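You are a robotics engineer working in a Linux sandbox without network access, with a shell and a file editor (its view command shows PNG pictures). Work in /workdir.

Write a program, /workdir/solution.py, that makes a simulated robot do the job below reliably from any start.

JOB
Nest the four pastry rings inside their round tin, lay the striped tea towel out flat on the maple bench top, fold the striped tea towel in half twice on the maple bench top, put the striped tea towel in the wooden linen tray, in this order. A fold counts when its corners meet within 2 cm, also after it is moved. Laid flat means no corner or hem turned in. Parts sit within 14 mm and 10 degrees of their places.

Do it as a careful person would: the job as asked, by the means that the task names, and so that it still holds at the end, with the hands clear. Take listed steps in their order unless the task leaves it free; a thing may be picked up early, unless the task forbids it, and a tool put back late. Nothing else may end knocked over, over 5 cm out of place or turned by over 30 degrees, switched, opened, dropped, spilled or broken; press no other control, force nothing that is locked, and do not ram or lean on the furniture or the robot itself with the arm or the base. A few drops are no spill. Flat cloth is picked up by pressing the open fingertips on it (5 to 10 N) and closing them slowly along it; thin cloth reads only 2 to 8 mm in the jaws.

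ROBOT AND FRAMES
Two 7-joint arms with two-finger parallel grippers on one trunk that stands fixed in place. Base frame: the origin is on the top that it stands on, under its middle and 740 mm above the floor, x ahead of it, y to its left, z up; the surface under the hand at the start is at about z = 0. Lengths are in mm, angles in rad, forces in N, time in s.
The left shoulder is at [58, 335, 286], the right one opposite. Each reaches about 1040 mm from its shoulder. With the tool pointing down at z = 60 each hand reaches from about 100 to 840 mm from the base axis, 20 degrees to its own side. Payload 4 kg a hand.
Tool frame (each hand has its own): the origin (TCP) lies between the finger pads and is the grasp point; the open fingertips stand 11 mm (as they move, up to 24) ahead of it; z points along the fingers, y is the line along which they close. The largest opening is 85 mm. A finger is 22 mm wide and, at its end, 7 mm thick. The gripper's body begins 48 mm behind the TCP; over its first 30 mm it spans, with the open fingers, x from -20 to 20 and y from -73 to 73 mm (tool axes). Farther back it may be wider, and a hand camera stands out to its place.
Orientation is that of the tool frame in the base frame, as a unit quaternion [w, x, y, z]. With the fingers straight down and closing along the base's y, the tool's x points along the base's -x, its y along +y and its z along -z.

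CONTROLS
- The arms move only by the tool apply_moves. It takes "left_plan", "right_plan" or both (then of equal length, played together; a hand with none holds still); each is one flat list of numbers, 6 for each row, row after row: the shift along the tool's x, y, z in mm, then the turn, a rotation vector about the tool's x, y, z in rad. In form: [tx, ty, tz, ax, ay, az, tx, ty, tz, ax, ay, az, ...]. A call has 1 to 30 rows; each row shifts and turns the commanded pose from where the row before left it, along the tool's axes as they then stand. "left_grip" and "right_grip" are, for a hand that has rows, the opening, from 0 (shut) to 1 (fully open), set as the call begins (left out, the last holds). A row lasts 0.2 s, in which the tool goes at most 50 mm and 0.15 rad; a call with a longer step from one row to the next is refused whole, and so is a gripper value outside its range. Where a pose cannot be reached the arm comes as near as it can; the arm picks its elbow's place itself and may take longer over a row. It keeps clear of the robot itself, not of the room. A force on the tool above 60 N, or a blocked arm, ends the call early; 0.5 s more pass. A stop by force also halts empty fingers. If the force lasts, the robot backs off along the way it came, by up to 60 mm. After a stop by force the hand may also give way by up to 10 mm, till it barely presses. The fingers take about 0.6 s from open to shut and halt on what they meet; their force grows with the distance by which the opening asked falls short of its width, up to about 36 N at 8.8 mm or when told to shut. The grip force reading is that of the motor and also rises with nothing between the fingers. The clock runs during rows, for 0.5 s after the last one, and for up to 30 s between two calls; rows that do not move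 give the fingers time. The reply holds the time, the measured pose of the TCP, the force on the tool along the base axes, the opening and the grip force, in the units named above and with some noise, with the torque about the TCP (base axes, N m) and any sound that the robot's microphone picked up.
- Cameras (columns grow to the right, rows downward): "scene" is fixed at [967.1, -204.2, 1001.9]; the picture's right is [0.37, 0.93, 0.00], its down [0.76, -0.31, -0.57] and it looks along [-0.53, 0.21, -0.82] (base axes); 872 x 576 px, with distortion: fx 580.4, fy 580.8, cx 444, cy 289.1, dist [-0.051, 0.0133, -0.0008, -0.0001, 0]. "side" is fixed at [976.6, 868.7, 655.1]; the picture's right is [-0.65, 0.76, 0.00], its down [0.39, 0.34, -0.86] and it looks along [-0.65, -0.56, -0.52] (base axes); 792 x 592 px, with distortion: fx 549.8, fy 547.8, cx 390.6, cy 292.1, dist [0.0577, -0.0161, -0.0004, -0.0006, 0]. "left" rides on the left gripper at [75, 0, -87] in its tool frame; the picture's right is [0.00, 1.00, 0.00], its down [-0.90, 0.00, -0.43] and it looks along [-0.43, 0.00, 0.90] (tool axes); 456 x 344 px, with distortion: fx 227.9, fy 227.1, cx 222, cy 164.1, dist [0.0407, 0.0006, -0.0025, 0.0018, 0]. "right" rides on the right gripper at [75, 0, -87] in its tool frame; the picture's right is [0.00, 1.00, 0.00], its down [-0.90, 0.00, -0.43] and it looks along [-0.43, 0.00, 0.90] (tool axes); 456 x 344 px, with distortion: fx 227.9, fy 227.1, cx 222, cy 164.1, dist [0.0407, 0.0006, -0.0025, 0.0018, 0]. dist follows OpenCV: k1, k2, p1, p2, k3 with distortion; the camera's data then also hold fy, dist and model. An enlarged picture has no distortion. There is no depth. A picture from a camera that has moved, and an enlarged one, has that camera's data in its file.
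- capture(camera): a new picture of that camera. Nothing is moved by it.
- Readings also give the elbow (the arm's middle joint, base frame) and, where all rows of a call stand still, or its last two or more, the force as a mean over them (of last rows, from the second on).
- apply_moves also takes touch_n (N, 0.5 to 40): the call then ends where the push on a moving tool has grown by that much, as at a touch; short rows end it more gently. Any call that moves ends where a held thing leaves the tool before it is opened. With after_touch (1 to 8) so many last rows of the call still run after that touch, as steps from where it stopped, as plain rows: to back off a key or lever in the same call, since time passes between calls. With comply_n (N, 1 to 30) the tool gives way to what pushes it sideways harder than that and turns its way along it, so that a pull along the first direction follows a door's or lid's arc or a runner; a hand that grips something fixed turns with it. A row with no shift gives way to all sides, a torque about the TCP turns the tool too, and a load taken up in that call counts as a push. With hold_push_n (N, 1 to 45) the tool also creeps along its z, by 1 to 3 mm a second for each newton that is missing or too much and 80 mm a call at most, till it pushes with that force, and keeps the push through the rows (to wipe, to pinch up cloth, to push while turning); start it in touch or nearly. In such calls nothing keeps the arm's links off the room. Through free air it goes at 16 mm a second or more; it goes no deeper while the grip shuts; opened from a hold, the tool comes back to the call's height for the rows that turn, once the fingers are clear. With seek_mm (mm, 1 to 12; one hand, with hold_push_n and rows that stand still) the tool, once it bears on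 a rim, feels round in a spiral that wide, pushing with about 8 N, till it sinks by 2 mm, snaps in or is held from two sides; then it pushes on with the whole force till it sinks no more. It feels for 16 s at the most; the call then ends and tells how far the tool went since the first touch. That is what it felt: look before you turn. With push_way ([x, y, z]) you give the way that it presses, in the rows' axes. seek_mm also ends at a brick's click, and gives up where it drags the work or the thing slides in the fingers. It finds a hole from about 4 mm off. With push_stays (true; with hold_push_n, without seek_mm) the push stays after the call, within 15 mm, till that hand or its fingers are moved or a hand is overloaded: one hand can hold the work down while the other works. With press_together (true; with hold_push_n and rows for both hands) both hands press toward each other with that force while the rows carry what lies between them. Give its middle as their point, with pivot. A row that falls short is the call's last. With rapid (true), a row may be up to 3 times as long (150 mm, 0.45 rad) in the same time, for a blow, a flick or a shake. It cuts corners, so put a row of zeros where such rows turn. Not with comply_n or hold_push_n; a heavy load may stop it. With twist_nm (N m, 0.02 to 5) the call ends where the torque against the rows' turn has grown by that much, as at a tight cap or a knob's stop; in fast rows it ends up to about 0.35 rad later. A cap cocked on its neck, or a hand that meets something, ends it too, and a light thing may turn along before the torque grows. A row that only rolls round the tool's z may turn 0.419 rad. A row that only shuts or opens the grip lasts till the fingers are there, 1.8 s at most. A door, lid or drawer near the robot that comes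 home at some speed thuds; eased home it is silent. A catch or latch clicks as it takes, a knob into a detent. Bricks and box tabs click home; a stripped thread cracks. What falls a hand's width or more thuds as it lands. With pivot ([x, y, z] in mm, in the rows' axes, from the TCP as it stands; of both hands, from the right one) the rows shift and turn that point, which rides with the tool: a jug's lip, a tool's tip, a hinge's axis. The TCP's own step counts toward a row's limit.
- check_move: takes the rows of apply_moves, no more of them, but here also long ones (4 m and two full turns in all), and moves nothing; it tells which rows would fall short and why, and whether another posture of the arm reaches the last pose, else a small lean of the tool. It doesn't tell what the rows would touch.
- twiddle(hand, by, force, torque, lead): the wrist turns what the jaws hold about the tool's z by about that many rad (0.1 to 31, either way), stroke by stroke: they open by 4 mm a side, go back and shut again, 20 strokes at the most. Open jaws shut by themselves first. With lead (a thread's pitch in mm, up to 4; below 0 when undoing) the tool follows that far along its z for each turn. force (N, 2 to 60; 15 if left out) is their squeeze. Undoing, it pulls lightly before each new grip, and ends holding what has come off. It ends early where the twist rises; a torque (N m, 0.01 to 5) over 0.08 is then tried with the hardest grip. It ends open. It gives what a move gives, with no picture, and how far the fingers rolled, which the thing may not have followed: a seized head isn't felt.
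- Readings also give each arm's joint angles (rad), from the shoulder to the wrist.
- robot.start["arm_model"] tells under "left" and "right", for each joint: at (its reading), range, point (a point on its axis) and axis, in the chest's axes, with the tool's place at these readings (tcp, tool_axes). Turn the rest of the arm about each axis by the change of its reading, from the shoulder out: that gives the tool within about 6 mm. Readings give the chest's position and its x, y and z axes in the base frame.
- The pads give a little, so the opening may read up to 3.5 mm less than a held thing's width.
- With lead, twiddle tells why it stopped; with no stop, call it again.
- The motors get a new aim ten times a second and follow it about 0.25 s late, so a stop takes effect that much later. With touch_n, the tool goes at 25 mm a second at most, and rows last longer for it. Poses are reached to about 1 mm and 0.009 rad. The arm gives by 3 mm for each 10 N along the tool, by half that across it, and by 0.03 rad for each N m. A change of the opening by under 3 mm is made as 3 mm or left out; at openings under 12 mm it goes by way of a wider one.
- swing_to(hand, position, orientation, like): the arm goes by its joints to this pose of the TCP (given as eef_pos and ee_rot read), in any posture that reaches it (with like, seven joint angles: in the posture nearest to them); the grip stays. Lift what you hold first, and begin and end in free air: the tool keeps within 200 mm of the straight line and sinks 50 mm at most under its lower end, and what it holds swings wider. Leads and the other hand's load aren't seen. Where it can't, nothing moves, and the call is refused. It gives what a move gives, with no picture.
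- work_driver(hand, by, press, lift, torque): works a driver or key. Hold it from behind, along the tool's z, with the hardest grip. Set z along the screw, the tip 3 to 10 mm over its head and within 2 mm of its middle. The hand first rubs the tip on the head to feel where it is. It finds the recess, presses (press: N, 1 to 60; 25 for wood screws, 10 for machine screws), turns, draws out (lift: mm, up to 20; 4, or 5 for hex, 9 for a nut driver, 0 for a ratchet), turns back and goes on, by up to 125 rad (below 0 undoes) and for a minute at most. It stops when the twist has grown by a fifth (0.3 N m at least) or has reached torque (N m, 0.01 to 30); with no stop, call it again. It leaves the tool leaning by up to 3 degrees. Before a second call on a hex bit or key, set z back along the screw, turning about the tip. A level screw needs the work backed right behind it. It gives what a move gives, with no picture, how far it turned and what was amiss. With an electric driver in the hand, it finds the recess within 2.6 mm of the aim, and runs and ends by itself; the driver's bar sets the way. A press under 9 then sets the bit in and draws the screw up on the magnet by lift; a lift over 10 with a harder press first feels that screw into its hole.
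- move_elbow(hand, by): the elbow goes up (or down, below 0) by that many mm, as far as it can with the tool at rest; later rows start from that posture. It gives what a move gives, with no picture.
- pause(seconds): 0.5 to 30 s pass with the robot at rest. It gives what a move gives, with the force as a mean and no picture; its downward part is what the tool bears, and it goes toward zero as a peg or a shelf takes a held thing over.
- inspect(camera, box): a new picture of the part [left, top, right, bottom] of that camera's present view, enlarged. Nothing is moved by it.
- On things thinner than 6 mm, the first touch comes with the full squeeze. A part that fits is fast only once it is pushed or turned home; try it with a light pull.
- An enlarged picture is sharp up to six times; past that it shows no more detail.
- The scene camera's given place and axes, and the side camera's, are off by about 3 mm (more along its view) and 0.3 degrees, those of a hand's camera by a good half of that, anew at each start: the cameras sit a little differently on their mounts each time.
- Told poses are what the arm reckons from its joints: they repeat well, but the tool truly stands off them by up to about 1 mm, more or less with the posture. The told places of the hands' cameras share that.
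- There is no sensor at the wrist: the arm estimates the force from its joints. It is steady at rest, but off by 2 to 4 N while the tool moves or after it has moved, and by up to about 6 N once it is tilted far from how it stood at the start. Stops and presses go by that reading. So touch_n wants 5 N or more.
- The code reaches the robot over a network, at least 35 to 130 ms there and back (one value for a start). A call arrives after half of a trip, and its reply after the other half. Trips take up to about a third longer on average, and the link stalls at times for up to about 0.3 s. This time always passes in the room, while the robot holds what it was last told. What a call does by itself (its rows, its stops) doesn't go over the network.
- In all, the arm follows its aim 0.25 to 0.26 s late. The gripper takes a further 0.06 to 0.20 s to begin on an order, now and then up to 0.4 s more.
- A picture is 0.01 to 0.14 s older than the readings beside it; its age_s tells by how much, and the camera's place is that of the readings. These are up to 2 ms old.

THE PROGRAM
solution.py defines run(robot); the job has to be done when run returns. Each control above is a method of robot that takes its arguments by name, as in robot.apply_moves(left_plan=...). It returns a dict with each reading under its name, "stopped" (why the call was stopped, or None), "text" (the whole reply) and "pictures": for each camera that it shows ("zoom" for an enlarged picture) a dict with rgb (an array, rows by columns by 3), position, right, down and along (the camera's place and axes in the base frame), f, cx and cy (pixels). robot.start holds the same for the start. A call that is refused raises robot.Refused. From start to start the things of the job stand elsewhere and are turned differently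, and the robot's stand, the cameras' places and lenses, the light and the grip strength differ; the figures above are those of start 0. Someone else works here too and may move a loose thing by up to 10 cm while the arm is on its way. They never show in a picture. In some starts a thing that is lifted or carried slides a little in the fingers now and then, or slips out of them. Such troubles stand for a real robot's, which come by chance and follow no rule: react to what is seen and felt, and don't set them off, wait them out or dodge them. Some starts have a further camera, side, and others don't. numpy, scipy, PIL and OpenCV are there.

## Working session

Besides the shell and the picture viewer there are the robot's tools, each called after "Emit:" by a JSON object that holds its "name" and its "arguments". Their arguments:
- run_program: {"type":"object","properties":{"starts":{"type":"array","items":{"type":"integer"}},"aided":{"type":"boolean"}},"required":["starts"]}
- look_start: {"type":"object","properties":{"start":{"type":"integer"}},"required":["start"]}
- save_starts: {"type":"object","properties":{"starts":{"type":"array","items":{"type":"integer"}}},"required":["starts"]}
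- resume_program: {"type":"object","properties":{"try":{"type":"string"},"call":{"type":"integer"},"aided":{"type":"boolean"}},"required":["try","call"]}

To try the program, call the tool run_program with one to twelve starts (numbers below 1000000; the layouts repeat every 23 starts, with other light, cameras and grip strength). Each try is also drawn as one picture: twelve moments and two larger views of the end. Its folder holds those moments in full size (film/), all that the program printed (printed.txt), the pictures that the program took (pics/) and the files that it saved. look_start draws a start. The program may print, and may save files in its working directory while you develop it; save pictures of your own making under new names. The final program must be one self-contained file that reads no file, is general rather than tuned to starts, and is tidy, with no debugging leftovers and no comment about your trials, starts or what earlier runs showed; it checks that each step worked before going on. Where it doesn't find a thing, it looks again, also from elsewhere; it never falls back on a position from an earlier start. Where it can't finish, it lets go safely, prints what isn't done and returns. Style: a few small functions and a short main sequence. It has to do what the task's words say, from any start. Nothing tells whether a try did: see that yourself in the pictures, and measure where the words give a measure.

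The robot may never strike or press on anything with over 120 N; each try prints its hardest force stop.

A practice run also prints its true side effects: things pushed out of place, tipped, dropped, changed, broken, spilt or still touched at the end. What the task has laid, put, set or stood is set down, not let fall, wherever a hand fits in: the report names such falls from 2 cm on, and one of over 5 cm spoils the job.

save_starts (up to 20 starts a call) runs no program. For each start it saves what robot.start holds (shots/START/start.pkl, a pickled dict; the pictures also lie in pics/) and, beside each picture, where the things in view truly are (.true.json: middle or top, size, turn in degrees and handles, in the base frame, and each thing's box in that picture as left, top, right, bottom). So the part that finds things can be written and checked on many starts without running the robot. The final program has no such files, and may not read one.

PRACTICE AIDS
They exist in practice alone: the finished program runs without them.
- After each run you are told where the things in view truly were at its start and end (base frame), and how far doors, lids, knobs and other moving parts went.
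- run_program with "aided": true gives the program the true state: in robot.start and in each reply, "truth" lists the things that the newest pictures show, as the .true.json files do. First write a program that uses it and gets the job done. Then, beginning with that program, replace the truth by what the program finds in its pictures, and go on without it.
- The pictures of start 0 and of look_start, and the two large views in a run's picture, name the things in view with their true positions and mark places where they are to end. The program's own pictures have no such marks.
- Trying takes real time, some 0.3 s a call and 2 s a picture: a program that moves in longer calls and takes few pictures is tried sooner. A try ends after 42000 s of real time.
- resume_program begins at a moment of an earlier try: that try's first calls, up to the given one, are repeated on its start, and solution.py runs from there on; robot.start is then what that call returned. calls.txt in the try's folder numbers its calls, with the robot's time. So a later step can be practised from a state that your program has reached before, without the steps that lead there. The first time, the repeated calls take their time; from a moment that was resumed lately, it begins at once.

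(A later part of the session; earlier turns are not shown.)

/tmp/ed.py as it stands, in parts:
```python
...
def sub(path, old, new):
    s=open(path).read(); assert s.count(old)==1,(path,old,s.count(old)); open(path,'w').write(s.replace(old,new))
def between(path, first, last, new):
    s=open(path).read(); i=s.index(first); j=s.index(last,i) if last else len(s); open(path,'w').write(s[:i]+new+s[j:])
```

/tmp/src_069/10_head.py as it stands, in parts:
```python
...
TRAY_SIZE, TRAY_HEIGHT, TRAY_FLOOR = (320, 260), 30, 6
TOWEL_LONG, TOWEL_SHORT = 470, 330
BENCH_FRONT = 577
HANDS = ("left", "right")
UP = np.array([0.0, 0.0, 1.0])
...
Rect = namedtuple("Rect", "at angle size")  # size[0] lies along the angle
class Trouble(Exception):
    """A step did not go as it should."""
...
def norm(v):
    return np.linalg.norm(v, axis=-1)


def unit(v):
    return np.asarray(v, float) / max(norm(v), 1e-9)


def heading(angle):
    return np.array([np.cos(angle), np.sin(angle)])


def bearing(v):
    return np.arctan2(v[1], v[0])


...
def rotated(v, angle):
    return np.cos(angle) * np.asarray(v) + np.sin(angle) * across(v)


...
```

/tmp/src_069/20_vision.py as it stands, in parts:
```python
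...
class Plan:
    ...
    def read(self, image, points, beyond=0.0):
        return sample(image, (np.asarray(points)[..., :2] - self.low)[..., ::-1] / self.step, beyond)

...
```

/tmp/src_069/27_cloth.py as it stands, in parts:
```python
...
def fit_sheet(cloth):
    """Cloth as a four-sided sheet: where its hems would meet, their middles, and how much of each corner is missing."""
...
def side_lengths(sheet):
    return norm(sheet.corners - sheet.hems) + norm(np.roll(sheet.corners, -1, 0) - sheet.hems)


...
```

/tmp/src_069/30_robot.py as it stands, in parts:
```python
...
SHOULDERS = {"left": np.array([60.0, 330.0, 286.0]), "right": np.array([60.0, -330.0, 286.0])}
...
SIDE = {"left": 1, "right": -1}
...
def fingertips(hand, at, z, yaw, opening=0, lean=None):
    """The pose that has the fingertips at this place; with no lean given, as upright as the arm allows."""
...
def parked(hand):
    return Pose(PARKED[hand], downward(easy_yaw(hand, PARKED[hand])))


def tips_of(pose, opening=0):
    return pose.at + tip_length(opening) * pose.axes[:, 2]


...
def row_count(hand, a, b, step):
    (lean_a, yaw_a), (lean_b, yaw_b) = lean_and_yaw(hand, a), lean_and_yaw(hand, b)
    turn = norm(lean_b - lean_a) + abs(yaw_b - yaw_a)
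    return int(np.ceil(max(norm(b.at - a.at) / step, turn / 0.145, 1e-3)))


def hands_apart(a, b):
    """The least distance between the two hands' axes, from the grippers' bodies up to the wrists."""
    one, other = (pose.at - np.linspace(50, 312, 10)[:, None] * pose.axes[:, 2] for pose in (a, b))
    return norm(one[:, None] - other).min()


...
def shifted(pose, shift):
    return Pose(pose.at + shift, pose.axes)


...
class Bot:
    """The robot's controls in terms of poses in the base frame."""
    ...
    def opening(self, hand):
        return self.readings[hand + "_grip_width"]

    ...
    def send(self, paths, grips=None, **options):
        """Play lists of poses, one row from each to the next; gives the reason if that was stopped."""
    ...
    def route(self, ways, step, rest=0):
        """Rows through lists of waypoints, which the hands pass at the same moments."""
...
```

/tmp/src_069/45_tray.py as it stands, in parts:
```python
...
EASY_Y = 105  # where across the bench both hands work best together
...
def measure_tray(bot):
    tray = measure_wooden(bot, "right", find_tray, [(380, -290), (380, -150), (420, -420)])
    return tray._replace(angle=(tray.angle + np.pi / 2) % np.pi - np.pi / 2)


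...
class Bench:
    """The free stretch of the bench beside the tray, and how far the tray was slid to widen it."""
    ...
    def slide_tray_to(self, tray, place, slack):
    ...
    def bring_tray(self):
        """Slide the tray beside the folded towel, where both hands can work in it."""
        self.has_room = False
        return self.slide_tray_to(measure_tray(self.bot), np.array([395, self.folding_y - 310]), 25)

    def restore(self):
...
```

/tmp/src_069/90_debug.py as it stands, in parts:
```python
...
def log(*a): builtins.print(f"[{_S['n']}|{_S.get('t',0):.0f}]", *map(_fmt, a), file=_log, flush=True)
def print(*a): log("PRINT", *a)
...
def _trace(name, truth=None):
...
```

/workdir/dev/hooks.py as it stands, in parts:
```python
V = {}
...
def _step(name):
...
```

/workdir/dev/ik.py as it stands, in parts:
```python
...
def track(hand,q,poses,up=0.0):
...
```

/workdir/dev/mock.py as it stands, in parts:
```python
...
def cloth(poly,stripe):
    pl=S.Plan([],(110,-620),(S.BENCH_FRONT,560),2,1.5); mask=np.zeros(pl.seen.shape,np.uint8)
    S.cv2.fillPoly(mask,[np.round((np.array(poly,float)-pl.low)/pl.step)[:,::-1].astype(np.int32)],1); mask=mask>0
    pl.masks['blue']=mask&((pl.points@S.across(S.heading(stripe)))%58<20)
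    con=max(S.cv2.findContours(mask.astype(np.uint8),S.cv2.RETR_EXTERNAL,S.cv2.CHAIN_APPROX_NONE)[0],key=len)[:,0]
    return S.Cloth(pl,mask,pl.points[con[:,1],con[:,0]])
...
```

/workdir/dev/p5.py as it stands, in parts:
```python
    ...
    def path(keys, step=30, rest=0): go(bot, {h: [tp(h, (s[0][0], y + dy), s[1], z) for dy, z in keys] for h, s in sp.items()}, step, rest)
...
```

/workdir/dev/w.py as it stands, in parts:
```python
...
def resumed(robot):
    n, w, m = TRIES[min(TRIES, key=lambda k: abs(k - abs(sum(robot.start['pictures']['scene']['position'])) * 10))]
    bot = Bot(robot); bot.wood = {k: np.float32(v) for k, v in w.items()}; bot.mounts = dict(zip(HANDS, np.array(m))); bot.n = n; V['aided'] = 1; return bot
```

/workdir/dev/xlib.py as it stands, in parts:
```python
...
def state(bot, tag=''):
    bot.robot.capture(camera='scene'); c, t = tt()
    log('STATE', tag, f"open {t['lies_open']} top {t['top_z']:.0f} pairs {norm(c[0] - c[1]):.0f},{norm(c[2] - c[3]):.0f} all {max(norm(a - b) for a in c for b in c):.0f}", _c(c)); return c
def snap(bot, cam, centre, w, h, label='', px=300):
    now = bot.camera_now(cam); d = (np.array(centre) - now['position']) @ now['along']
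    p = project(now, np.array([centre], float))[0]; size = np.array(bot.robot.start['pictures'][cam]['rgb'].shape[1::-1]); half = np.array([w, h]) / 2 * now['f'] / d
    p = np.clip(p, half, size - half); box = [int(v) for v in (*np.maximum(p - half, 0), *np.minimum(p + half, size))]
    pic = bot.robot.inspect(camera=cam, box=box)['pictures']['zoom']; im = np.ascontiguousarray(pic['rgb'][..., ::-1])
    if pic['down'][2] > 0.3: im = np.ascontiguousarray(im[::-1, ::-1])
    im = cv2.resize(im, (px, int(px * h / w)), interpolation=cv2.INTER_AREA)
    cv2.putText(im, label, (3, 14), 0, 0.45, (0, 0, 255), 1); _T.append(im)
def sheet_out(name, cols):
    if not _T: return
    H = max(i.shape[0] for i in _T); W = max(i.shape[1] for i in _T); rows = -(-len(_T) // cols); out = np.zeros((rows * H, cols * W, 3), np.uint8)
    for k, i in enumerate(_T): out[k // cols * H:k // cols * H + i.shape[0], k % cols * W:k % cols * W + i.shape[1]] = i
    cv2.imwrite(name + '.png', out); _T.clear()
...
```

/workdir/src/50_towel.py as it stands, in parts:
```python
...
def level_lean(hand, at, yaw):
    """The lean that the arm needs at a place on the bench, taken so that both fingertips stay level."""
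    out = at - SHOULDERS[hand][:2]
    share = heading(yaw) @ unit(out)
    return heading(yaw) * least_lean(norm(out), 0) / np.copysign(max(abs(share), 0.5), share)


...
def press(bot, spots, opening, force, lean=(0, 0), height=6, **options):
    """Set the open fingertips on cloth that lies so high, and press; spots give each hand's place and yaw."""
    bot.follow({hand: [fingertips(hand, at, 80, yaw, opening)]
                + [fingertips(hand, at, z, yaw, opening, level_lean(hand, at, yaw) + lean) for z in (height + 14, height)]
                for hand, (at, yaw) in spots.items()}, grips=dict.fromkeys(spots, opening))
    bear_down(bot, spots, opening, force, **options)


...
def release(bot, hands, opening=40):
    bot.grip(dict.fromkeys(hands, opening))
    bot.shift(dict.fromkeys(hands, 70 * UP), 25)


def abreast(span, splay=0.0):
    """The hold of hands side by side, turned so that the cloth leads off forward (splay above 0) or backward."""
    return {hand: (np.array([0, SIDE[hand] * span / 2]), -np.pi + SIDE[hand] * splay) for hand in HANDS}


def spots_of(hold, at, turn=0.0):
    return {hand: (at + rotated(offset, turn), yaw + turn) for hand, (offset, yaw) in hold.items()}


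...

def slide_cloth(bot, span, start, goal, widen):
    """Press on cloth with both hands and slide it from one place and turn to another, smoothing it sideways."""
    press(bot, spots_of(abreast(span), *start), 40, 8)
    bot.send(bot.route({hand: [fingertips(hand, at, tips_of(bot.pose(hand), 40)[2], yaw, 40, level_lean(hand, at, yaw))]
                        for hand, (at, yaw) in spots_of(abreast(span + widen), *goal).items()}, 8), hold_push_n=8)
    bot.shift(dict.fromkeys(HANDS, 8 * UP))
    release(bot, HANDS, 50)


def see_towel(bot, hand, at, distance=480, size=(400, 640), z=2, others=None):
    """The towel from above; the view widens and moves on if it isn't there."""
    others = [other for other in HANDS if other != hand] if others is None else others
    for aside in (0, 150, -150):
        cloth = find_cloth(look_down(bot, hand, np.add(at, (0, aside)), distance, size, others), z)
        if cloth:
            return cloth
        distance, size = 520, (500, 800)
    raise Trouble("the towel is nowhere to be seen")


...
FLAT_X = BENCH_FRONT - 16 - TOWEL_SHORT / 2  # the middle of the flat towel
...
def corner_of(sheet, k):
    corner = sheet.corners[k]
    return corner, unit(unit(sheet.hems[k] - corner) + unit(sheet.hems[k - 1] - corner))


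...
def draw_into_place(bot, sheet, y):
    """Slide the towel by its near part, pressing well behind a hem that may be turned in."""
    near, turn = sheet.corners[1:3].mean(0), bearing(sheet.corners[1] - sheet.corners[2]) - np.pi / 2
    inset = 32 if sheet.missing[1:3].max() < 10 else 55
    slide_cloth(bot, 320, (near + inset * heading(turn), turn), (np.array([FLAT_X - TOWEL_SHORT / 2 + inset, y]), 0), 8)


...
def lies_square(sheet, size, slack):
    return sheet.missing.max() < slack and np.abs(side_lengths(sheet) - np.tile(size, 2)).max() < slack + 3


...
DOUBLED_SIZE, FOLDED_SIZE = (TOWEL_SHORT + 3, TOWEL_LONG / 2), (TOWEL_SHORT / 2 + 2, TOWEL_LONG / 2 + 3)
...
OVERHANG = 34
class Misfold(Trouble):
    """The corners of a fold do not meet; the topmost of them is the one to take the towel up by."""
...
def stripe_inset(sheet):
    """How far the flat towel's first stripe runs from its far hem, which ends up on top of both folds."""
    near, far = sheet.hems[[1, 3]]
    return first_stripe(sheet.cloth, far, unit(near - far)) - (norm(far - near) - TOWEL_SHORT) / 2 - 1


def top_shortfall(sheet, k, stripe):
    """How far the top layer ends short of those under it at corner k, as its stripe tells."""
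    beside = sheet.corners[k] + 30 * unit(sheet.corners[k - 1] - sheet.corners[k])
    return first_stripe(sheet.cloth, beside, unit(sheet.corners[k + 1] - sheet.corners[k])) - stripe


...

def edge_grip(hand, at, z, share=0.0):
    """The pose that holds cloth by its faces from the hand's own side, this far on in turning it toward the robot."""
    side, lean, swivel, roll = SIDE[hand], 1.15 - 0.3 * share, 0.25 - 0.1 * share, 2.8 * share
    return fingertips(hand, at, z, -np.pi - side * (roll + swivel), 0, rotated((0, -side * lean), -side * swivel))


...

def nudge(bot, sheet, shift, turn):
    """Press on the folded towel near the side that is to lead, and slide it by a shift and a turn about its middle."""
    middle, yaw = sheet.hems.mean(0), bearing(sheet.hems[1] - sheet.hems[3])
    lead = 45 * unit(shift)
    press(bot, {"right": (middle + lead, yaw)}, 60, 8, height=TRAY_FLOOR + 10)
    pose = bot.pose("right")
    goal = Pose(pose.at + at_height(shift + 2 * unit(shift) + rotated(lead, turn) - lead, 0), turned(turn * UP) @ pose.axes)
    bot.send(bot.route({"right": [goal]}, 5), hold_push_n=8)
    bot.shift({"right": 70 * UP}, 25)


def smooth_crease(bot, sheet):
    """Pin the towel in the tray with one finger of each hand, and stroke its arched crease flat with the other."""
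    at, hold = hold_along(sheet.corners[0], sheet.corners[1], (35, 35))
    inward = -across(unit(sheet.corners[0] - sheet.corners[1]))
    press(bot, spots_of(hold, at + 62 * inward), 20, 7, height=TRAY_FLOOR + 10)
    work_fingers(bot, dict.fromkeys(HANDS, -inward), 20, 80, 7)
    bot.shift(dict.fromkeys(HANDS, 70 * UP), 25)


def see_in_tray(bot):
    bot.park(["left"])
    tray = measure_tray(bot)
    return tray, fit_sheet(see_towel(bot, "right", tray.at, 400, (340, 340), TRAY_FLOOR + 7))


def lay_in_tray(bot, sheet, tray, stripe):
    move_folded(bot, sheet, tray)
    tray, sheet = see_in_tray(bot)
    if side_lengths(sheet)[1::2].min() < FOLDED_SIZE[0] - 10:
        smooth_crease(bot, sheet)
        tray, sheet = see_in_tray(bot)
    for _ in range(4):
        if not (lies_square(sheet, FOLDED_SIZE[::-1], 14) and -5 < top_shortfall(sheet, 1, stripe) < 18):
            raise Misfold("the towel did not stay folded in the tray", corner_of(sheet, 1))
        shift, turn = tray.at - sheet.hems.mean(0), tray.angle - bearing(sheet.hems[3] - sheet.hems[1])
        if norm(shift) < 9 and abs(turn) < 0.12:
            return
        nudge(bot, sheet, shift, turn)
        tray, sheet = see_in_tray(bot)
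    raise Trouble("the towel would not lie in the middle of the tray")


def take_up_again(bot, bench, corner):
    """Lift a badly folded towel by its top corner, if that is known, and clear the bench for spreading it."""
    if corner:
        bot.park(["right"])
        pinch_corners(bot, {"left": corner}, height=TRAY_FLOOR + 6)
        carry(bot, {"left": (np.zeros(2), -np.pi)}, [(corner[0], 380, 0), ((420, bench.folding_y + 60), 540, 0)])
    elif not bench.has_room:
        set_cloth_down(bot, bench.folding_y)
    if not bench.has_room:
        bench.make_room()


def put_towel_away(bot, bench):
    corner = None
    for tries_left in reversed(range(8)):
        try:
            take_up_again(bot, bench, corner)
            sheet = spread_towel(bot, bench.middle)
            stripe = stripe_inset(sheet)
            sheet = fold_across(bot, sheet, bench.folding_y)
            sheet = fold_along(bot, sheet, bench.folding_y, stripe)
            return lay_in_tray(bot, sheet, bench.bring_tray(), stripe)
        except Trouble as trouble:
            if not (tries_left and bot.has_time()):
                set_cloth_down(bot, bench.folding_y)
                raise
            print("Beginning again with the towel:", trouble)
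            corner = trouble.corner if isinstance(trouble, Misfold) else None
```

```bash
cd /workdir && cp -r src /tmp/src_070 && cat > /tmp/e1.py <<'EOF'
exec(open('/tmp/ed.py').read())
T='src/50_towel.py'
between(T,'def slide_cloth(','def see_towel(','''def slide_cloth(bot, stages, opening=40, **options):
    """Press on cloth with both hands and slide it along; each stage gives the hands' places and yaws."""
    press(bot, stages[0], opening, 8, **options)
    ways = {hand: [fingertips(hand, at, tips_of(bot.pose(hand), opening)[2], yaw, opening, level_lean(hand, at, yaw))
                   for at, yaw in (spots[hand] for spots in stages[1:])] for hand in HANDS}
    bot.send(bot.route(ways, 8), hold_push_n=8)
    bot.shift(dict.fromkeys(HANDS, 8 * UP))
    release(bot, HANDS, opening + 10)


''')
sub(T,'''    slide_cloth(bot, 320, (near + inset * heading(turn), turn), (np.array([FLAT_X - TOWEL_SHORT / 2 + inset, y]), 0), 8)
''','''    slide_cloth(bot, [spots_of(abreast(320), near + inset * heading(turn), turn),
                      spots_of(abreast(328), (FLAT_X - TOWEL_SHORT / 2 + inset, y))])
''')
between(T,'def edge_grip(','def nudge(','''def edge_grip(hand, at, z, roll=0.0, lean=1.15, turn=0.0):
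    """The pose that holds cloth by its faces from the hand's own side, rolled this far toward the robot."""
    side, swivel = SIDE[hand], 0.25 - roll / 28
    return fingertips(hand, at, z, turn - np.pi - side * (roll + swivel), 0, rotated((0, -side * lean), turn - side * swivel))


def edge_places(bot, y, length):
    """Where each hand can take the towel's overhanging end, and the like place at its near end."""
    corners, places = fit_sheet(see_towel(bot, "left", (430, y), 480, (400, 340), 5)).corners, {}
    for hand, (far, near) in zip(HANDS, corners[[[0, 1], [3, 2]]]):
        out, reach = unit(far - near), max(length - 13, BENCH_FRONT + 15 - near[0])
        if reach > length - 4 or near[0] + reach > BENCH_FRONT + 35:
            raise Trouble("the towel did not slide to the bench's edge")
        places[hand] = [near + along * out - (0, SIDE[hand] * 23) for along in (reach, length - reach + 2)]
    return places


def take_overhang(bot, places):
    """Take all layers by their faces beyond the bench's edge; tells whether both hands have cloth."""
    spots = {hand: far for hand, (far, _) in places.items()}
    bot.follow({hand: [edge_grip(hand, at + (10, SIDE[hand] * 50), z) for z in (90, -3)] for hand, at in spots.items()},
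               grips=dict.fromkeys(HANDS, 56))
    bot.follow({hand: [edge_grip(hand, at, -3)] for hand, at in spots.items()}, 12)
    bot.follow({hand: [edge_grip(hand, at, 2)] for hand, at in spots.items()}, grips=dict.fromkeys(HANDS, 16))
    bot.grip(dict.fromkeys(HANDS, 0))
    return all(map(bot.has_cloth, HANDS))


def withdraw(bot, opening=14):
    bot.grip(dict.fromkeys(HANDS, opening))
    backs = {hand: shifted(bot.pose(hand), -45 * bot.pose(hand).axes[:, 2]) for hand in HANDS}
    bot.follow({hand: [back, shifted(back, 70 * UP)] for hand, back in backs.items()}, 15)


def fold_along(bot, sheet, y, stripe):
    """Slide the far hems over the bench's edge, take both layers there and turn them over onto the near corners."""
    far, turn = sheet.corners[[0, 3]].mean(0), bearing(sheet.hems[3] - sheet.hems[1])
    slide_cloth(bot, [spots_of(abreast(170), far - 55 * heading(turn), turn),
                      spots_of(abreast(170), (BENCH_FRONT + OVERHANG - 55, y))])
    places = edge_places(bot, y, side_lengths(sheet)[::2].mean())
    if take_overhang(bot, places):
        bot.follow({hand: [edge_grip(hand, far + (near - far) * (1 - np.cos(np.pi * t)) / 2,
                                     3 + 15 * t + 110 * np.sin(np.pi * t), 2.8 * t, 1.15 - 0.3 * t) for t in np.arange(1, 9) / 8]
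                    for hand, (far, near) in places.items()}, 25)
    withdraw(bot)
    sheet = fit_sheet(see_towel(bot, "left", (360, y), 350, (280, 360), 7))
    if not (lies_square(sheet, FOLDED_SIZE, 12) and -5 < top_shortfall(sheet, 2, stripe) < 17):
        raise Misfold("the corners of the second fold do not meet", corner_of(sheet, 2))
    return sheet


# ---------------------------------------------------------------- the towel into the tray

def turn_to_edge(bot, sheet, y):
    """Slide the folded towel round by a quarter turn, until the end with its corners overhangs the bench's edge."""
    length, turn = side_lengths(sheet)[1::2].mean(), bearing(sheet.hems[0] - sheet.hems[2]) - np.pi / 2
    hold = {"left": (np.array([0, 136]), -np.pi), "right": (np.zeros(2), -1.5 * np.pi)}
    start, goal = sheet.hems[2] + rotated((0, 55), turn), np.array([BENCH_FRONT + OVERHANG - 55, y])
    slide_cloth(bot, [spots_of(hold, start + (goal - start) * (np.sin(t * np.pi / 2), t ** 1.5), turn + (np.pi / 2 - turn) * t)
                      for t in np.linspace(0, 1, 6)], 56, height=10)
    return edge_places(bot, y, length)


def move_folded(bot, places, tray):
    """Let the towel hang from its corners' end, and draw it in over the tray's near wall."""
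    (left, behind), (right, _) = places.values()
    at, span, hang = (left + right) / 2, norm(left - right) - 2, norm(left - behind) + 12
    way = [(at - (back, 0), z, roll, 1.15, 0) for back, z, roll in ((30, 85, 0.5), (95, 170, 1.1), (170, hang + 50, 1.4))]
    way += [(tray.at + ahead * heading(tray.angle), z, roll, lean, tray.angle)
            for ahead, z, roll, lean in ((-180, hang + 50, 1.4, 1), (-180, hang + 18, 1.4, 1), (-110, hang, 1.2, 1),
                                         (hang / 2 - 30, 42, 0.3, 0.65), (hang / 2 - 6, TRAY_FLOOR + 12, 0.1, 0.6))]
    for part in (way[:4], way[4:]):
        bot.follow({hand: [edge_grip(hand, at + rotated((0, SIDE[hand] * span / 2), turn), z, roll, lean, turn)
                           for at, z, roll, lean, turn in part] for hand in HANDS}, 25, rest=3)
        if not all(map(bot.has_cloth, HANDS)):
            raise Trouble("the towel slipped out of the fingers")


''')
between(T,'def smooth_crease(','def see_in_tray(','')
between(T,'def lay_in_tray(','def take_up_again(','''def lay_in_tray(bot, sheet, y, tray, stripe):
    places = turn_to_edge(bot, sheet, y)
    if take_overhang(bot, places):
        move_folded(bot, places, tray)
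    withdraw(bot, 16)
    for _ in range(4):
        tray, sheet = see_in_tray(bot)
        if not (lies_square(sheet, FOLDED_SIZE[::-1], 14) and -5 < top_shortfall(sheet, 3, stripe) < 18):
            raise Misfold("the towel did not stay folded in the tray", corner_of(sheet, 3))
        shift, turn = tray.at - sheet.hems.mean(0), tray.angle - bearing(sheet.hems[3] - sheet.hems[1])
        if norm(shift) < 9 and abs(turn) < 0.12:
            return
        nudge(bot, sheet, shift, turn)
    raise Trouble("the towel would not lie in the middle of the tray")


''')
sub(T,'lay_in_tray(bot, sheet, bench.bring_tray(), stripe)','lay_in_tray(bot, sheet, bench.folding_y, bench.bring_tray(), stripe)')
sub('src/45_tray.py','np.array([395, self.folding_y - 310])','np.array([385, self.folding_y - 325])')
EOF
python3 /tmp/e1.py
cat > dev/q7.py <<'EOF'

PATIENCE = 640
for _n in ('turn_to_edge', 'take_overhang', 'withdraw', 'nudge', 'take_up_again', 'lay_anew'): _step(_n)
_trace('top_shortfall', 0); _trace('stripe_inset', 0); _trace('edge_places', 0)
_fmt0 = _fmt
def _fmt(v): return '' if isinstance(v, (Sheet, Cloth, Bench)) else _fmt0(v)
_nudge = nudge
def nudge(bot, sheet, shift, turn): log('NUDGE', shift, np.degrees(turn)); _nudge(bot, sheet, shift, turn)
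EOF
cat > dev/g2.py <<'EOF'

def scene_shot(bot, at, tag, w=260, h=200): snap(bot, 'scene', np.array(at, float), w, h, tag, 400)
_follow = Bot.follow
def _follow2(s, ways, step=48, grips=None, rest=0):
    _follow(s, ways, step, grips, rest)
    if V.get('film'):
        at = (tips_of(s.pose('left')) + tips_of(s.pose('right'))) / 2; at[2] /= 2
        scene_shot(s, at, str(_S['n']), 440, 330); state(s, f"w{s.opening('left')},{s.opening('right')}")
Bot.follow = _follow2
_mf = move_folded
def move_folded(bot, *a):
    scene_shot(bot, (540, 105, 0), 'gripped', 360, 270); V['film'] = 1; _mf(bot, *a)
_sit = see_in_tray
def see_in_tray(bot): V['film'] = 0; return _sit(bot)
_ep = edge_places
def edge_places(bot, *a):
    r = _ep(bot, *a); scene_shot(bot, (520, 105, 0), 'edge', 400, 300); return r
def _run(robot):
    bot = resumed(robot); bench = Bench(bot); bench.middle = 105
    try:
        if V['from'] == 1:
            sheet = fit_sheet(see_towel(bot, "left", (FLAT_X, 105), 480, (400, 340), 5)); stripe = stripe_inset(sheet)
            sheet = fold_along(bot, sheet, 105, stripe); scene_shot(bot, (360, 105, 10), 'folded', 360, 270)
        else:
            stripe = 55.5; sheet = fit_sheet(see_towel(bot, "left", (360, 105), 350, (280, 360), 7))
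        tray = bench.bring_tray(); lay_in_tray(bot, sheet, 105, tray, stripe); scene_shot(bot, (*tray.at, 20), 'end', 400, 300)
    except Trouble as t: print(t)
    finally: sheet_out('exp', 4)
V['from'] = 1
EOF
./mk.sh dev/xlib.py dev/hooks.py dev/w.py dev/q7.py dev/g2.py; cat dev/off.py | head -20; cat dev/w.py | cut -c1-200
cat > dev/ik2.py <<'EOF'
import sys; sys.path.insert(0,'/workdir/dev')
from ik import *
import off
class B:
    def __init__(s):
        s.q={}; s.p={h:parked(h) for h in HANDS}
        for h in HANDS:
            q=np.array([-SIDE[h]*bearing(parked(h).at-SHOULDERS[h]),0.2,0,1.5,0,1.4,0.]); s.q[h]=track(h,q,[parked(h)],0.1)[-1][0]
    def pose(s,h): return s.p[h]
    def has_cloth(s,h): return True
    def grip(s,*a,**k): pass
    def follow(s,ways,step=48,grips=None,rest=0):
        for goals in zip(*ways.values()):
            line=''
            for h,b in zip(ways,goals):
                o=track(h,s.q[h],off.between(h,s.p[h],b,row_count(h,s.p[h],b,30)),0.002); s.q[h]=o[-1][0]; s.p[h]=b
                e=max(x[1] for x in o); r=max(x[2] for x in o)
                line+=f"{h[0]}{np.round(tips_of(b)).astype(int).tolist()} q{np.round(s.q[h],1).tolist()} {'ERR %.0f %.2f'%(e,r) if e>1 or r>0.02 else ''} "
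            if VERB or 'ERR' in line: print('  ',line,round(hands_apart(*s.p.values())))
for y,ang in ((105,0),(105,.33),(105,-.33),(50,.33),(160,-.33)):
    VERB=(y,ang)==(105,0); print(y,ang); b=B()
    pl={h:[np.array([596.,y+SIDE[h]*59]),np.array([388.,y+SIDE[h]*59])] for h in HANDS}
    take_overhang(b,pl); move_folded(b,pl,Rect(np.array([385.,y-325]),ang,TRAY_SIZE)); withdraw(b)
EOF
python3 dev/ik2.py
```

```text
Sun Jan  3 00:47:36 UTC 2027
import glob,pickle,sys
exec(''.join(open(f).read() for f in sorted(glob.glob('/workdir/src/[1-8]*.py'))))
from mont import mont
def prep(p,wood=None):
    if wood is None:
        g=np.array([(x,y,0) for x in range(270,560,10) for y in range(-400,600,10)],float)
        u=project(p,g).astype(int); u=u[(u[:,0]>=0)&(u[:,0]<456)&(u[:,1]>=0)&(u[:,1]<190)]
        wood=np.median(p['rgb'][u[:,1],u[:,0]],0).astype(np.float32)
    p['wood']=wood; p['clear']=np.ones(p['rgb'].shape[:2],np.float32)
    if 'dist' in p and p['rgb'].shape[1]==456: p['clear'][192:]=0
    return p
def L(run,n):
    p=pickle.load(open(f'/workdir/runs/{run}/p{n:03d}.pkl','rb')); p['clear']=p['clear'].astype(np.float32); return p
def bgr(p): return p['rgb'][...,::-1].copy()
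def dots(im,p,pts,c=(0,255,255),r=1):
    for u in project(p,pts).reshape(-1,2): cv2.circle(im,tuple(np.round(u).astype(int)),r,c,-1)
    return im
TRIES = {14642: (148, {'left': [194.0, 161.0, 114.0], 'right': [165.0, 145.0, 107.0], 'scene': [202.0, 171.0, 128.0]}, [[2.0, 0.9, -0.2], [0.0, 0.0, 0.0]]), 23216: (142, {'left': [131.0, 117.0, 89.0],
def resumed(robot):
    n, w, m = TRIES[min(TRIES, key=lambda k: abs(k - abs(sum(robot.start['pictures']['scene']['position'])) * 10))]
    bot = Bot(robot); bot.wood = {k: np.float32(v) for k, v in w.items()}; bot.mounts = dict(zip(HANDS, np.array(m))); bot.n = n; V['aided'] = 1; return bot
105 0
   l[606, 214, 90] q[-0.5, 1.3, -0.4, 1.0, -0.6, 1.5, 0.7]  r[606, -4, 90] q[-0.1, 1.2, -0.4, 1.1, -0.8, 1.2, 0.6]   349
   l[606, 214, -3] q[-0.4, 1.5, -0.4, 0.9, -0.6, 1.5, 0.8]  r[606, -4, -3] q[-0.1, 1.4, -0.3, 1.0, -0.8, 1.2, 0.7]   349
   l[596, 164, -3] q[-0.4, 1.4, -0.4, 1.0, -0.6, 1.4, 0.8]  r[596, 46, -3] q[-0.0, 1.4, -0.3, 1.1, -0.9, 1.2, 0.7]   249
   l[596, 164, 2] q[-0.4, 1.4, -0.4, 1.0, -0.6, 1.4, 0.8]  r[596, 46, 2] q[-0.0, 1.4, -0.3, 1.1, -0.9, 1.2, 0.7]   249
   l[566, 163, 85] q[-0.4, 1.2, -0.5, 1.3, -0.6, 1.3, 1.2]  r[566, 47, 85] q[-0.1, 1.2, -0.4, 1.3, -0.9, 1.1, 1.2]   248
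   l[501, 163, 170] q[-0.6, 1.0, -0.6, 1.6, -0.6, 1.2, 1.8]  r[501, 47, 170] q[-0.2, 1.0, -0.6, 1.6, -0.9, 0.9, 1.8]   248
   l[426, 163, 270] q[-0.7, 0.7, -0.7, 1.8, -0.7, 1.3, 2.1]  r[426, 47, 270] q[-0.2, 0.7, -0.6, 1.8, -1.0, 1.0, 2.1]   248
   l[205, -162, 270] q[0.2, 0.3, -0.8, 2.2, -1.6, 0.5, 2.2]  r[205, -278, 270] q[-1.0, 0.3, -0.1, 2.2, -0.4, 1.6, 2.6]   238
   l[205, -162, 238] q[0.3, 0.4, -0.7, 2.3, -1.8, 0.5, 2.4]  r[205, -278, 238] q[-0.9, 0.3, -0.1, 2.3, -0.4, 1.5, 2.7]   238
   l[275, -162, 220] q[0.2, 0.5, -0.6, 2.1, -1.5, 0.6, 2.1]  r[275, -278, 220] q[-0.8, 0.5, -0.1, 2.1, -0.5, 1.4, 2.4]   238
   l[465, -162, 42] q[0.6, 0.9, -0.0, 1.5, -1.0, 0.8, 0.7]  r[465, -278, 42] q[-0.3, 0.8, 0.1, 1.8, -0.7, 1.1, 1.4]   203
   l[489, -162, 18] q[0.6, 1.0, 0.1, 1.4, -1.0, 0.8, 0.5]  r[489, -278, 18] q[-0.2, 0.9, 0.1, 1.7, -0.7, 1.1, 1.2]   197
   l[495, -137, 55] q[0.6, 0.9, 0.1, 1.4, -0.9, 0.9, 0.5]  r[495, -303, 55] q[-0.2, 0.8, 0.1, 1.6, -0.7, 1.2, 1.1]   246
   l[495, -137, 125] q[0.6, 0.8, 0.1, 1.4, -0.9, 1.0, 0.3]  r[495, -303, 125] q[-0.2, 0.7, 0.2, 1.6, -0.6, 1.3, 1.0]   246
105 0.33
105 -0.33
   l[234, -107, 238] q[0.1, 0.5, -0.6, 2.0, -1.0, 0.8, 2.1]  r[196, -217, 238] q[-1.1, 0.1, -0.0, 2.5, -0.6, 1.4, 2.7] ERR 14 0.03  238
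50 0.33
160 -0.33
   l[234, -52, 270] q[-0.1, 0.4, -0.7, 2.1, -0.9, 1.0, 2.0]  r[196, -162, 270] q[-1.0, -0.1, -0.1, 2.5, -0.7, 1.5, 2.5] ERR 28 0.07  238
   l[234, -52, 238] q[-0.1, 0.5, -0.6, 2.1, -1.0, 0.9, 2.1]  r[196, -162, 238] q[-1.0, 0.0, -0.2, 2.5, -0.7, 1.3, 2.6] ERR 60 0.13  238
   l[300, -74, 220] q[0.1, 0.6, -0.5, 1.9, -0.9, 1.0, 1.9]  r[262, -184, 220] q[-0.9, 0.3, -0.3, 2.5, -0.9, 1.1, 2.4] ERR 43 0.09  238
```

```bash
cd /workdir && cat > /tmp/e2.py <<'EOF'
exec(open('/tmp/ed.py').read())
sub('src/45_tray.py','''        self.has_room = False
        return self.slide_tray_to(measure_tray(self.bot), np.array([385, self.folding_y - 325]), 25)
''','''        self.has_room, tray = False, measure_tray(self.bot)
        y = min(self.folding_y, EASY_Y) - 335 + TRAY_SIZE[0] / 2 * min(np.sin(tray.angle), 0)
        return self.slide_tray_to(tray, np.array([400, y]), 20)
''')
sub('src/50_towel.py','((-180, hang + 50, 1.4, 1), (-180, hang + 18, 1.4, 1)','((-172, hang + 50, 1.4, 1), (-170, hang + 20, 1.4, 1)')
sub('dev/ik2.py','np.array([385.,y-325])','np.array([385.,min(y,105)-325+160*min(np.sin(ang),0)])')
sub('dev/ik2.py','VERB=(y,ang)==(105,0)','VERB=0')
EOF
python3 /tmp/e2.py; python3 dev/ik2.py; ./mk.sh dev/xlib.py dev/hooks.py dev/w.py dev/q7.py dev/g2.py
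```

```text
105 0
105 0.33
105 -0.33
50 0.33
160 -0.33
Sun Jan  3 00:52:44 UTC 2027
```

Emit:
{"name": "resume_program", "arguments": {"try": "067_start143", "call": 217, "aided": true}}

```text
start 143: the program ran to its end; ended at 435 s after 69 calls; force stops 0; side effects: linen tray was pushed out of place; picture: runs/072_start143/film.png
truly, at the start (base frame, mm): shallow round tin middle [483.0, 432.0, 17.0], turned -108.0 degrees; red pastry ring middle [486.0, 353.0, 24.0], turned 164.0 degrees; yellow pastry ring middle [341.0, 401.0, 24.0], turned 30.0 degrees; green pastry ring middle [360.0, 476.0, 24.0], turned 65.0 degrees; blue pastry ring middle [407.0, 302.0, 20.0], turned 65.0 degrees; striped tea towel middle [395.0, 109.0, 22.0], its own corners [[381.0, 131.0, 1.0], [287.0, 35.0, 1.0], [411.0, 46.0, 33.0], [539.0, 222.0, 2.0]], 22% lying open; maple bench top top [182.0, 80.0, 0.0], turned 90.0 degrees; wooden linen tray top [371.0, -344.0, 6.0], turned 90.0 degrees; long drying board middle [418.0, 418.0, 5.0], turned 91.0 degrees
truly, at the end (base frame, mm): shallow round tin middle [483.0, 433.0, 17.0], turned -108.0 degrees; red pastry ring middle [483.0, 432.0, 27.0], turned 108.0 degrees; yellow pastry ring middle [482.0, 433.0, 27.0], turned 0.0 degrees; green pastry ring middle [483.0, 433.0, 27.0], turned 52.0 degrees; blue pastry ring middle [482.0, 433.0, 27.0], turned 6.0 degrees; striped tea towel middle [442.0, -186.0, 13.0], its own corners [[547.0, -239.0, 36.0], [546.0, -254.0, 36.0], [550.0, -254.0, 32.0], [550.0, -251.0, 20.0]], 23% lying open; maple bench top top [182.0, 80.0, 0.0], turned 90.0 degrees; wooden linen tray top [398.0, -232.0, 6.0], turned 90.0 degrees; wooden linen tray middle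 [398.0, -232.0, 15.0], turned 90.0 degrees; long drying board middle [418.0, 418.0, 5.0], turned 92.0 degrees
truly, parts that move: cream bakery box right side turns from 90 (shut) to 0 (open) degrees: 0 at the start, 0 to 0 on the way, 0 at the end; cream bakery box right lid wing turns from 90 (shut) to 0 (open) degrees: 0 at the start, 0 to 0 on the way, 0 at the end; cream bakery box right back ear turns from 90 (shut) to 0 (open) degrees: 0 at the start, 0 to 0 on the way, 0 at the end; cream bakery box right front ear turns from 90 (shut) to 0 (open) degrees: -0 at the start, -0 to -0 on the way, -0 at the end; cream bakery box lid turns from 90 (shut) to 0 (open) degrees: 0 at the start, 0 to 0 on the way, 0 at the end; cream bakery box front wall turns from 90 (shut) to 0 (open) degrees: -0 at the start, -0 to -0 on the way, -0 at the end; cream bakery box inner wall turns from 90 (shut) to 0 (open) degrees: 0 at the start, 0 to 0 on the way, 0 at the end; cream bakery box wall top turns from 90 (shut) to 0 (open) degrees: -0 at the start, -0 to -0 on the way, -0 at the end
```

```bash
cd /workdir && ls runs | tail -3 && cat runs/072_start143/log.txt | cut -c1-230 | sed -n '24,200p'
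```

```text
069_start143
070_start143
072_start143
[19|342]    mv l[303,259,134] F[0,-1,0] w14.3/0.1 j[-1.3,1.2,-1.4] r[291,-36,132] F[0,-2,-4] w13.6/0.1 j[-0.5,1.0,-1.2] 9
[20|343]    mv l[302,258,250] F[1,0,-1] w14.3/0.1 j[-1.4,1.0,-1.7] 3
[21|352]     swing_to
[22|358]    mv l[351,104,257] F[-1,0,0] w85.1/0.1 j[0.1,0.3,-0.8] r[401,-441,328] F[1,1,-1] w13.6/0.1 j[-0.9,0.2,-0.7] 30
[23|358] SEEN open 0.26 top 22 area 0.25 miss [1,2,1,4] len [164,237,164,236] pairs 12,10 all 14 T [[276,0,10],[268,-9,11],[268,-8,5],[267,1,1]] S [[443,223],[279,233],[268,-4],[432,-12]]
[23|358] < top_shortfall 6.54
[25|360]    mv r[402,-289,424] F[0,0,-2] w84.7/0.1 j[-0.6,0.2,-0.9] 5
[26|360] < measure_wooden Rect([372.0, -342.0] 0.0 [320, 260]) TRUE [[371.00,-344.00,15.00],0]
[26|360] STEP slide_tray
[27|364]    mv r[372,-217,61] F[1,0,-1] w29.9/0.1 j[-0.1,0.6,-0.6] 9
[28|365]    mv r[373,-217,39] F[1,0,0] w29.9/0.0 j[-0.0,0.6,-0.5] 5
[29|366]    mv r[373,-217,39] F[1,0,0] w6.8/21.6 j[-0.0,0.6,-0.5] 1
[30|369]    mv r[400,-105,39] F[0,0,0] w6.8/21.8 j[0.2,0.7,-0.5] 8
[31|371]    mv r[400,-105,39] F[-1,0,0] w23.5/0.0 j[0.2,0.7,-0.5] 1
[32|372]    mv r[399,-105,120] F[0,-1,-2] w23.5/0.1 j[0.1,0.6,-0.7] 2
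[33|375]    mv r[401,-289,424] F[-1,0,-1] w85.1/0.0 j[-0.5,0.1,-0.7] 9
[34|375] < measure_wooden Rect([398.0, -232.0] 0.0 [320, 260]) TRUE [[398.00,-232.00,15.00],0]
[34|375] STEP lay_in_tray
[34|375] STEP turn_to_edge
[34|375] STEP slide_cloth
[35|380]    mv l[358,183,30] F[-2,0,-1] w56.3/0.1 j[0.2,0.6,-0.4] r[352,46,29] F[2,2,-1] w56.1/0.0 j[1.0,0.8,0.1] 15
[36|382]    mv l[359,181,22] F[-2,-1,7] w56.8/2.2 j[0.2,0.6,-0.4] r[353,47,23] F[1,-1,8] w57.6/2.7 j[1.0,0.8,0.1] 5
[37|388]    mv l[420,115,23] F[-2,2,10] w55.7/1.6 j[0.5,0.7,0.0] r[553,100,22] F[-2,0,9] w57.6/2.1 j[0.6,1.1,-0.2] 30
[38|389]    mv l[421,107,23] F[-3,2,8] w55.7/1.4 j[0.6,0.7,0.0] r[556,105,22] F[-1,0,8] w57.2/1.5 j[0.6,1.1,-0.2] 1
[39|390]    mv l[420,107,27] F[-1,0,-1] w54.8/0.0 j[0.6,0.7,0.0] r[555,104,24] F[0,2,0] w56.1/0.1 j[0.6,1.1,-0.2] 1 stopped in row 1 (left hand): the held thing left the tool; the commanded pose is now the measured one
[40|391]    mv l[420,107,27] F[-1,0,0] w66.0/0.1 j[0.6,0.7,0.0] r[554,104,24] F[0,2,0] w66.0/0.1 j[0.6,1.1,-0.2] 1
[41|393]    mv l[420,107,98] F[-1,0,0] w65.6/0.1 j[0.6,0.5,0.0] r[554,105,93] F[0,1,0] w66.0/0.1 j[0.6,1.0,-0.2] 3
[42|394]    mv l[420,107,120] F[-1,1,-1] w66.0/0.1 j[0.6,0.5,0.0] r[554,104,120] F[0,1,-2] w66.0/0.1 j[0.6,1.0,-0.2] 1
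[43|397]    mv l[444,105,385] F[-1,1,0] w85.1/0.0 j[0.3,0.3,-0.3] r[401,-440,329] F[0,0,-2] w66.0/0.1 j[-0.4,0.1,-0.1] 14
[44|397] SEEN open 0.25 top 19 area 0.22 miss [0,3,5,0] len [198,166,206,162] pairs 13,13 all 20 T [[605,29,5],[612,20,-1],[610,20,-6],[598,19,-11]] S [[577,186],[379,194],[371,29],[577,23]]
[44|397] < edge_places {left:[[601.7, 161.8],[393.5, 170.4]],right:[[594.0, 46.0],[385.7, 51.7]]}
[45|397] STEP take_overhang
[46|401]    mv l[616,232,6] F[1,-1,0] w56.3/0.0 j[-0.4,1.5,-0.5] r[611,-26,6] F[2,-3,-1] w56.1/0.1 j[-0.2,1.4,-0.5] 14
[47|403]    mv l[607,183,7] F[1,0,0] w56.3/0.0 j[-0.4,1.5,-0.5] r[598,26,7] F[1,-2,-3] w56.1/0.1 j[-0.1,1.4,-0.5] 5
[48|404]    mv l[607,183,12] F[0,-1,-1] w16.5/0.1 j[-0.4,1.4,-0.5] r[600,24,12] F[2,-2,-3] w16.1/0.2 j[-0.1,1.4,-0.5] 1
[49|406]    mv l[608,183,12] F[0,0,0] w9.9/21.4 j[-0.4,1.4,-0.5] r[600,25,14] F[1,-1,0] w4.8/22.0 j[-0.1,1.4,-0.6] 1
[50|406] STEP move_folded
[51|413]    mv l[242,-134,283] F[0,0,-1] w7.3/15.1 j[-0.2,0.7,-1.4] r[243,-287,284] F[4,0,-2] w4.4/21.7 j[-1.6,0.7,-1.3] 30
[52|414]    mv l[229,-154,283] F[0,0,0] w7.3/15.2 j[-0.1,0.7,-1.3] r[230,-307,284] F[4,-2,-3] w4.4/21.8 j[-1.7,0.7,-1.3] 4
[54|414] STATE w7.3,4.4 open 0.05 top 297 pairs 11,11 all 13 [[228,-300,287],[231,-304,297],[232,-304,295],[231,-304,284]]
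[55|420]    mv l[504,-162,39] F[-1,-3,2] w4.8/22.1 j[0.5,1.0,-0.1] r[505,-304,38] F[-1,3,-1] w4.8/21.5 j[-0.6,1.0,-0.5] 21
[57|420] STATE w4.8,4.8 open 0.25 top 43 pairs 11,12 all 15 [[511,-298,35],[517,-302,43],[515,-303,41],[505,-304,35]]
[57|420] STEP withdraw
[58|422]    mv l[505,-160,37] F[1,1,-1] w16.1/0.0 j[0.5,1.0,-0.1] r[505,-304,37] F[0,1,-2] w15.6/0.1 j[-0.6,1.0,-0.5] 1
[59|424]    mv l[511,-135,145] F[-1,0,-1] w16.1/0.0 j[0.5,0.8,-0.1] r[511,-329,145] F[1,1,-1] w15.6/0.1 j[-0.6,0.8,-0.5] 8
[61|424] STATE w16.1,15.6 open 0.23 top 49 pairs 15,12 all 20 [[547,-239,36],[546,-254,36],[550,-254,32],[550,-251,20]]
[62|429]    mv l[299,639,329] F[-2,1,0] w85.1/0.1 j[-0.3,0.2,0.7] 18
[63|431]    mv r[402,-288,424] F[0,2,-2] w85.1/0.1 j[-0.3,0.1,-0.4] 8
[64|431] < measure_wooden Rect([400.0, -230.0] 0.0 [320, 260]) TRUE [[398.00,-232.00,15.00],0]
[65|434]    mv l[300,640,330] F[-2,0,-1] w85.1/0.2 j[-0.3,0.2,0.7] r[399,-230,306] F[0,0,-1] w85.1/0.1 j[-0.1,0.2,-0.5] 4
[66|434] SEEN open 0.23 top 49 area 0.23 miss [7,2,1,2] len [231,164,210,160] pairs 15,12 all 20 T [[547,-239,36],[546,-254,36],[550,-254,32],[550,-251,20]] S [[546,-99],[315,-108],[331,-271],[540,-259]]
[66|434] PRINT the towel did not stay folded in the tray
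[66|434] real 379.41
```

View /workdir/runs/072_start143/exp.png

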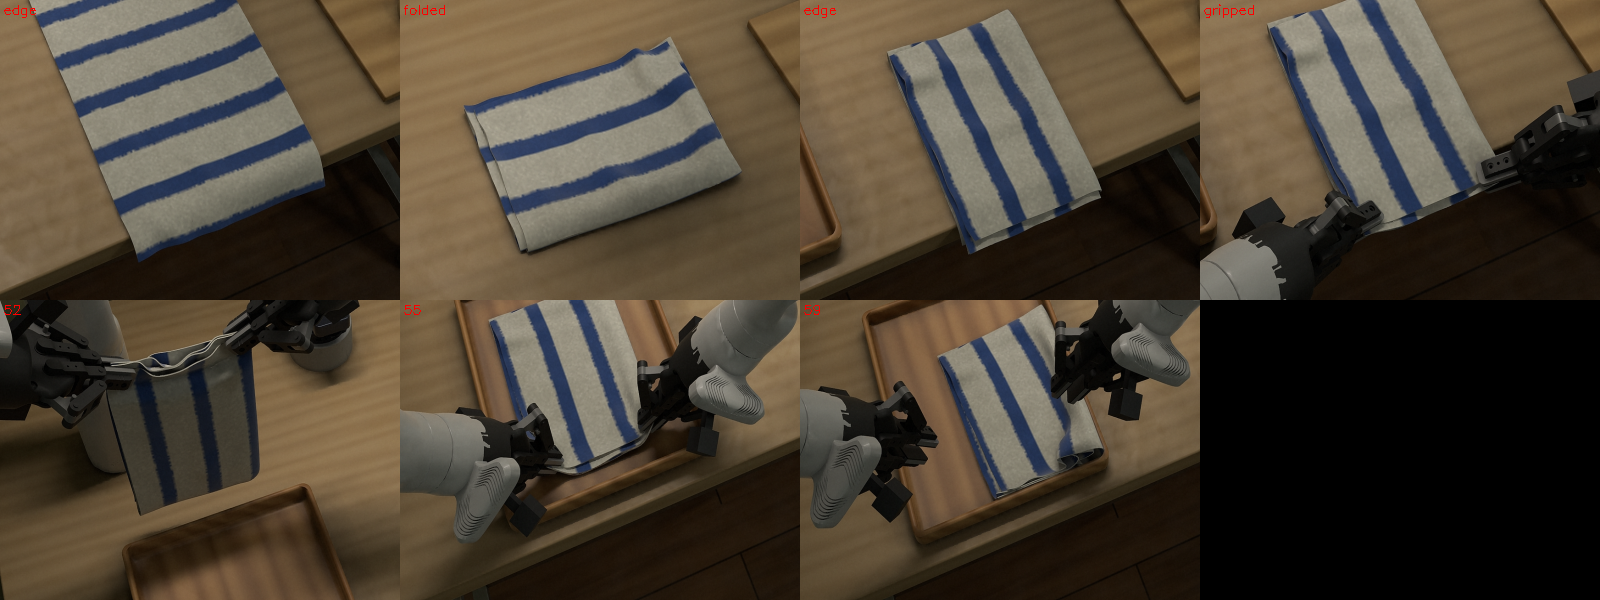

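```bash
cd /workdir && cat > /tmp/e3.py <<'EOF'
exec(open('/tmp/ed.py').read())
T='src/50_towel.py'
between(T,'def withdraw(','def fold_along(','''def withdraw(bot, opening):
    """Let go of an edge, with room for the lower fingers, and draw them out from under it."""
    bot.follow({hand: [shifted(bot.pose(hand), opening / 5 * UP)] for hand in HANDS}, 2, dict.fromkeys(HANDS, opening), rest=1)
    backs = {hand: shifted(bot.pose(hand), -40 * bot.pose(hand).axes[:, 2]) for hand in HANDS}
    bot.follow({hand: [back, shifted(back, 70 * UP)] for hand, back in backs.items()}, 15)


''')
sub(T,'    withdraw(bot)\n','    withdraw(bot, 24)\n')
sub(T,'withdraw(bot, 16)','withdraw(bot, 36)')
EOF
python3 /tmp/e3.py; ./mk.sh dev/xlib.py dev/hooks.py dev/w.py dev/q7.py dev/g2.py
```

```text
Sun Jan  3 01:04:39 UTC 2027
```

Emit:
{"name": "resume_program", "arguments": {"try": "067_start143", "call": 217, "aided": true}}

```text
start 143: the program ran to its end; ended at 434 s after 71 calls; force stops 0; side effects: linen tray was pushed out of place; picture: runs/073_start143/film.png
truly, at the start (base frame, mm): shallow round tin middle [483.0, 432.0, 17.0], turned -108.0 degrees; red pastry ring middle [486.0, 353.0, 24.0], turned 164.0 degrees; yellow pastry ring middle [341.0, 401.0, 24.0], turned 30.0 degrees; green pastry ring middle [360.0, 476.0, 24.0], turned 65.0 degrees; blue pastry ring middle [407.0, 302.0, 20.0], turned 65.0 degrees; striped tea towel middle [395.0, 109.0, 22.0], its own corners [[381.0, 131.0, 1.0], [287.0, 35.0, 1.0], [411.0, 46.0, 33.0], [539.0, 222.0, 2.0]], 22% lying open; maple bench top top [182.0, 80.0, 0.0], turned 90.0 degrees; wooden linen tray top [371.0, -344.0, 6.0], turned 90.0 degrees; long drying board middle [418.0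, 418.0, 5.0], turned 91.0 degrees
truly, at the end (base frame, mm): shallow round tin middle [483.0, 433.0, 17.0], turned -108.0 degrees; red pastry ring middle [483.0, 432.0, 27.0], turned 108.0 degrees; yellow pastry ring middle [482.0, 433.0, 27.0], turned 0.0 degrees; green pastry ring middle [483.0, 433.0, 27.0], turned 52.0 degrees; blue pastry ring middle [482.0, 433.0, 27.0], turned 6.0 degrees; striped tea towel middle [405.0, -237.0, 9.0], its own corners [[512.0, -307.0, 26.0], [521.0, -312.0, 29.0], [520.0, -313.0, 25.0], [505.0, -309.0, 7.0]], 26% lying open; maple bench top top [182.0, 80.0, 0.0], turned 90.0 degrees; wooden linen tray top [396.0, -229.0, 6.0], turned 90.0 degrees; wooden linen tray middle [396.0, -229.0, 15.0], turned 90.0 degrees; long drying board middle [418.0, 418.0, 5.0], turned 92.0 degrees
truly, parts that move: cream bakery box right side turns from 90 (shut) to 0 (open) degrees: 0 at the start, 0 to 0 on the way, 0 at the end; cream bakery box right lid wing turns from 90 (shut) to 0 (open) degrees: 0 at the start, 0 to 0 on the way, 0 at the end; cream bakery box right back ear turns from 90 (shut) to 0 (open) degrees: 0 at the start, 0 to 0 on the way, 0 at the end; cream bakery box right front ear turns from 90 (shut) to 0 (open) degrees: -0 at the start, -0 to -0 on the way, -0 at the end; cream bakery box lid turns from 90 (shut) to 0 (open) degrees: 0 at the start, 0 to 0 on the way, 0 at the end; cream bakery box front wall turns from 90 (shut) to 0 (open) degrees: -0 at the start, -0 to -0 on the way, -0 at the end; cream bakery box inner wall turns from 90 (shut) to 0 (open) degrees: 0 at the start, 0 to 0 on the way, 0 at the end; cream bakery box wall top turns from 90 (shut) to 0 (open) degrees: -0 at the start, -0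 to -0 on the way, -0 at the end
IndexError: index 4 is out of bounds for axis 0 with size 4
```

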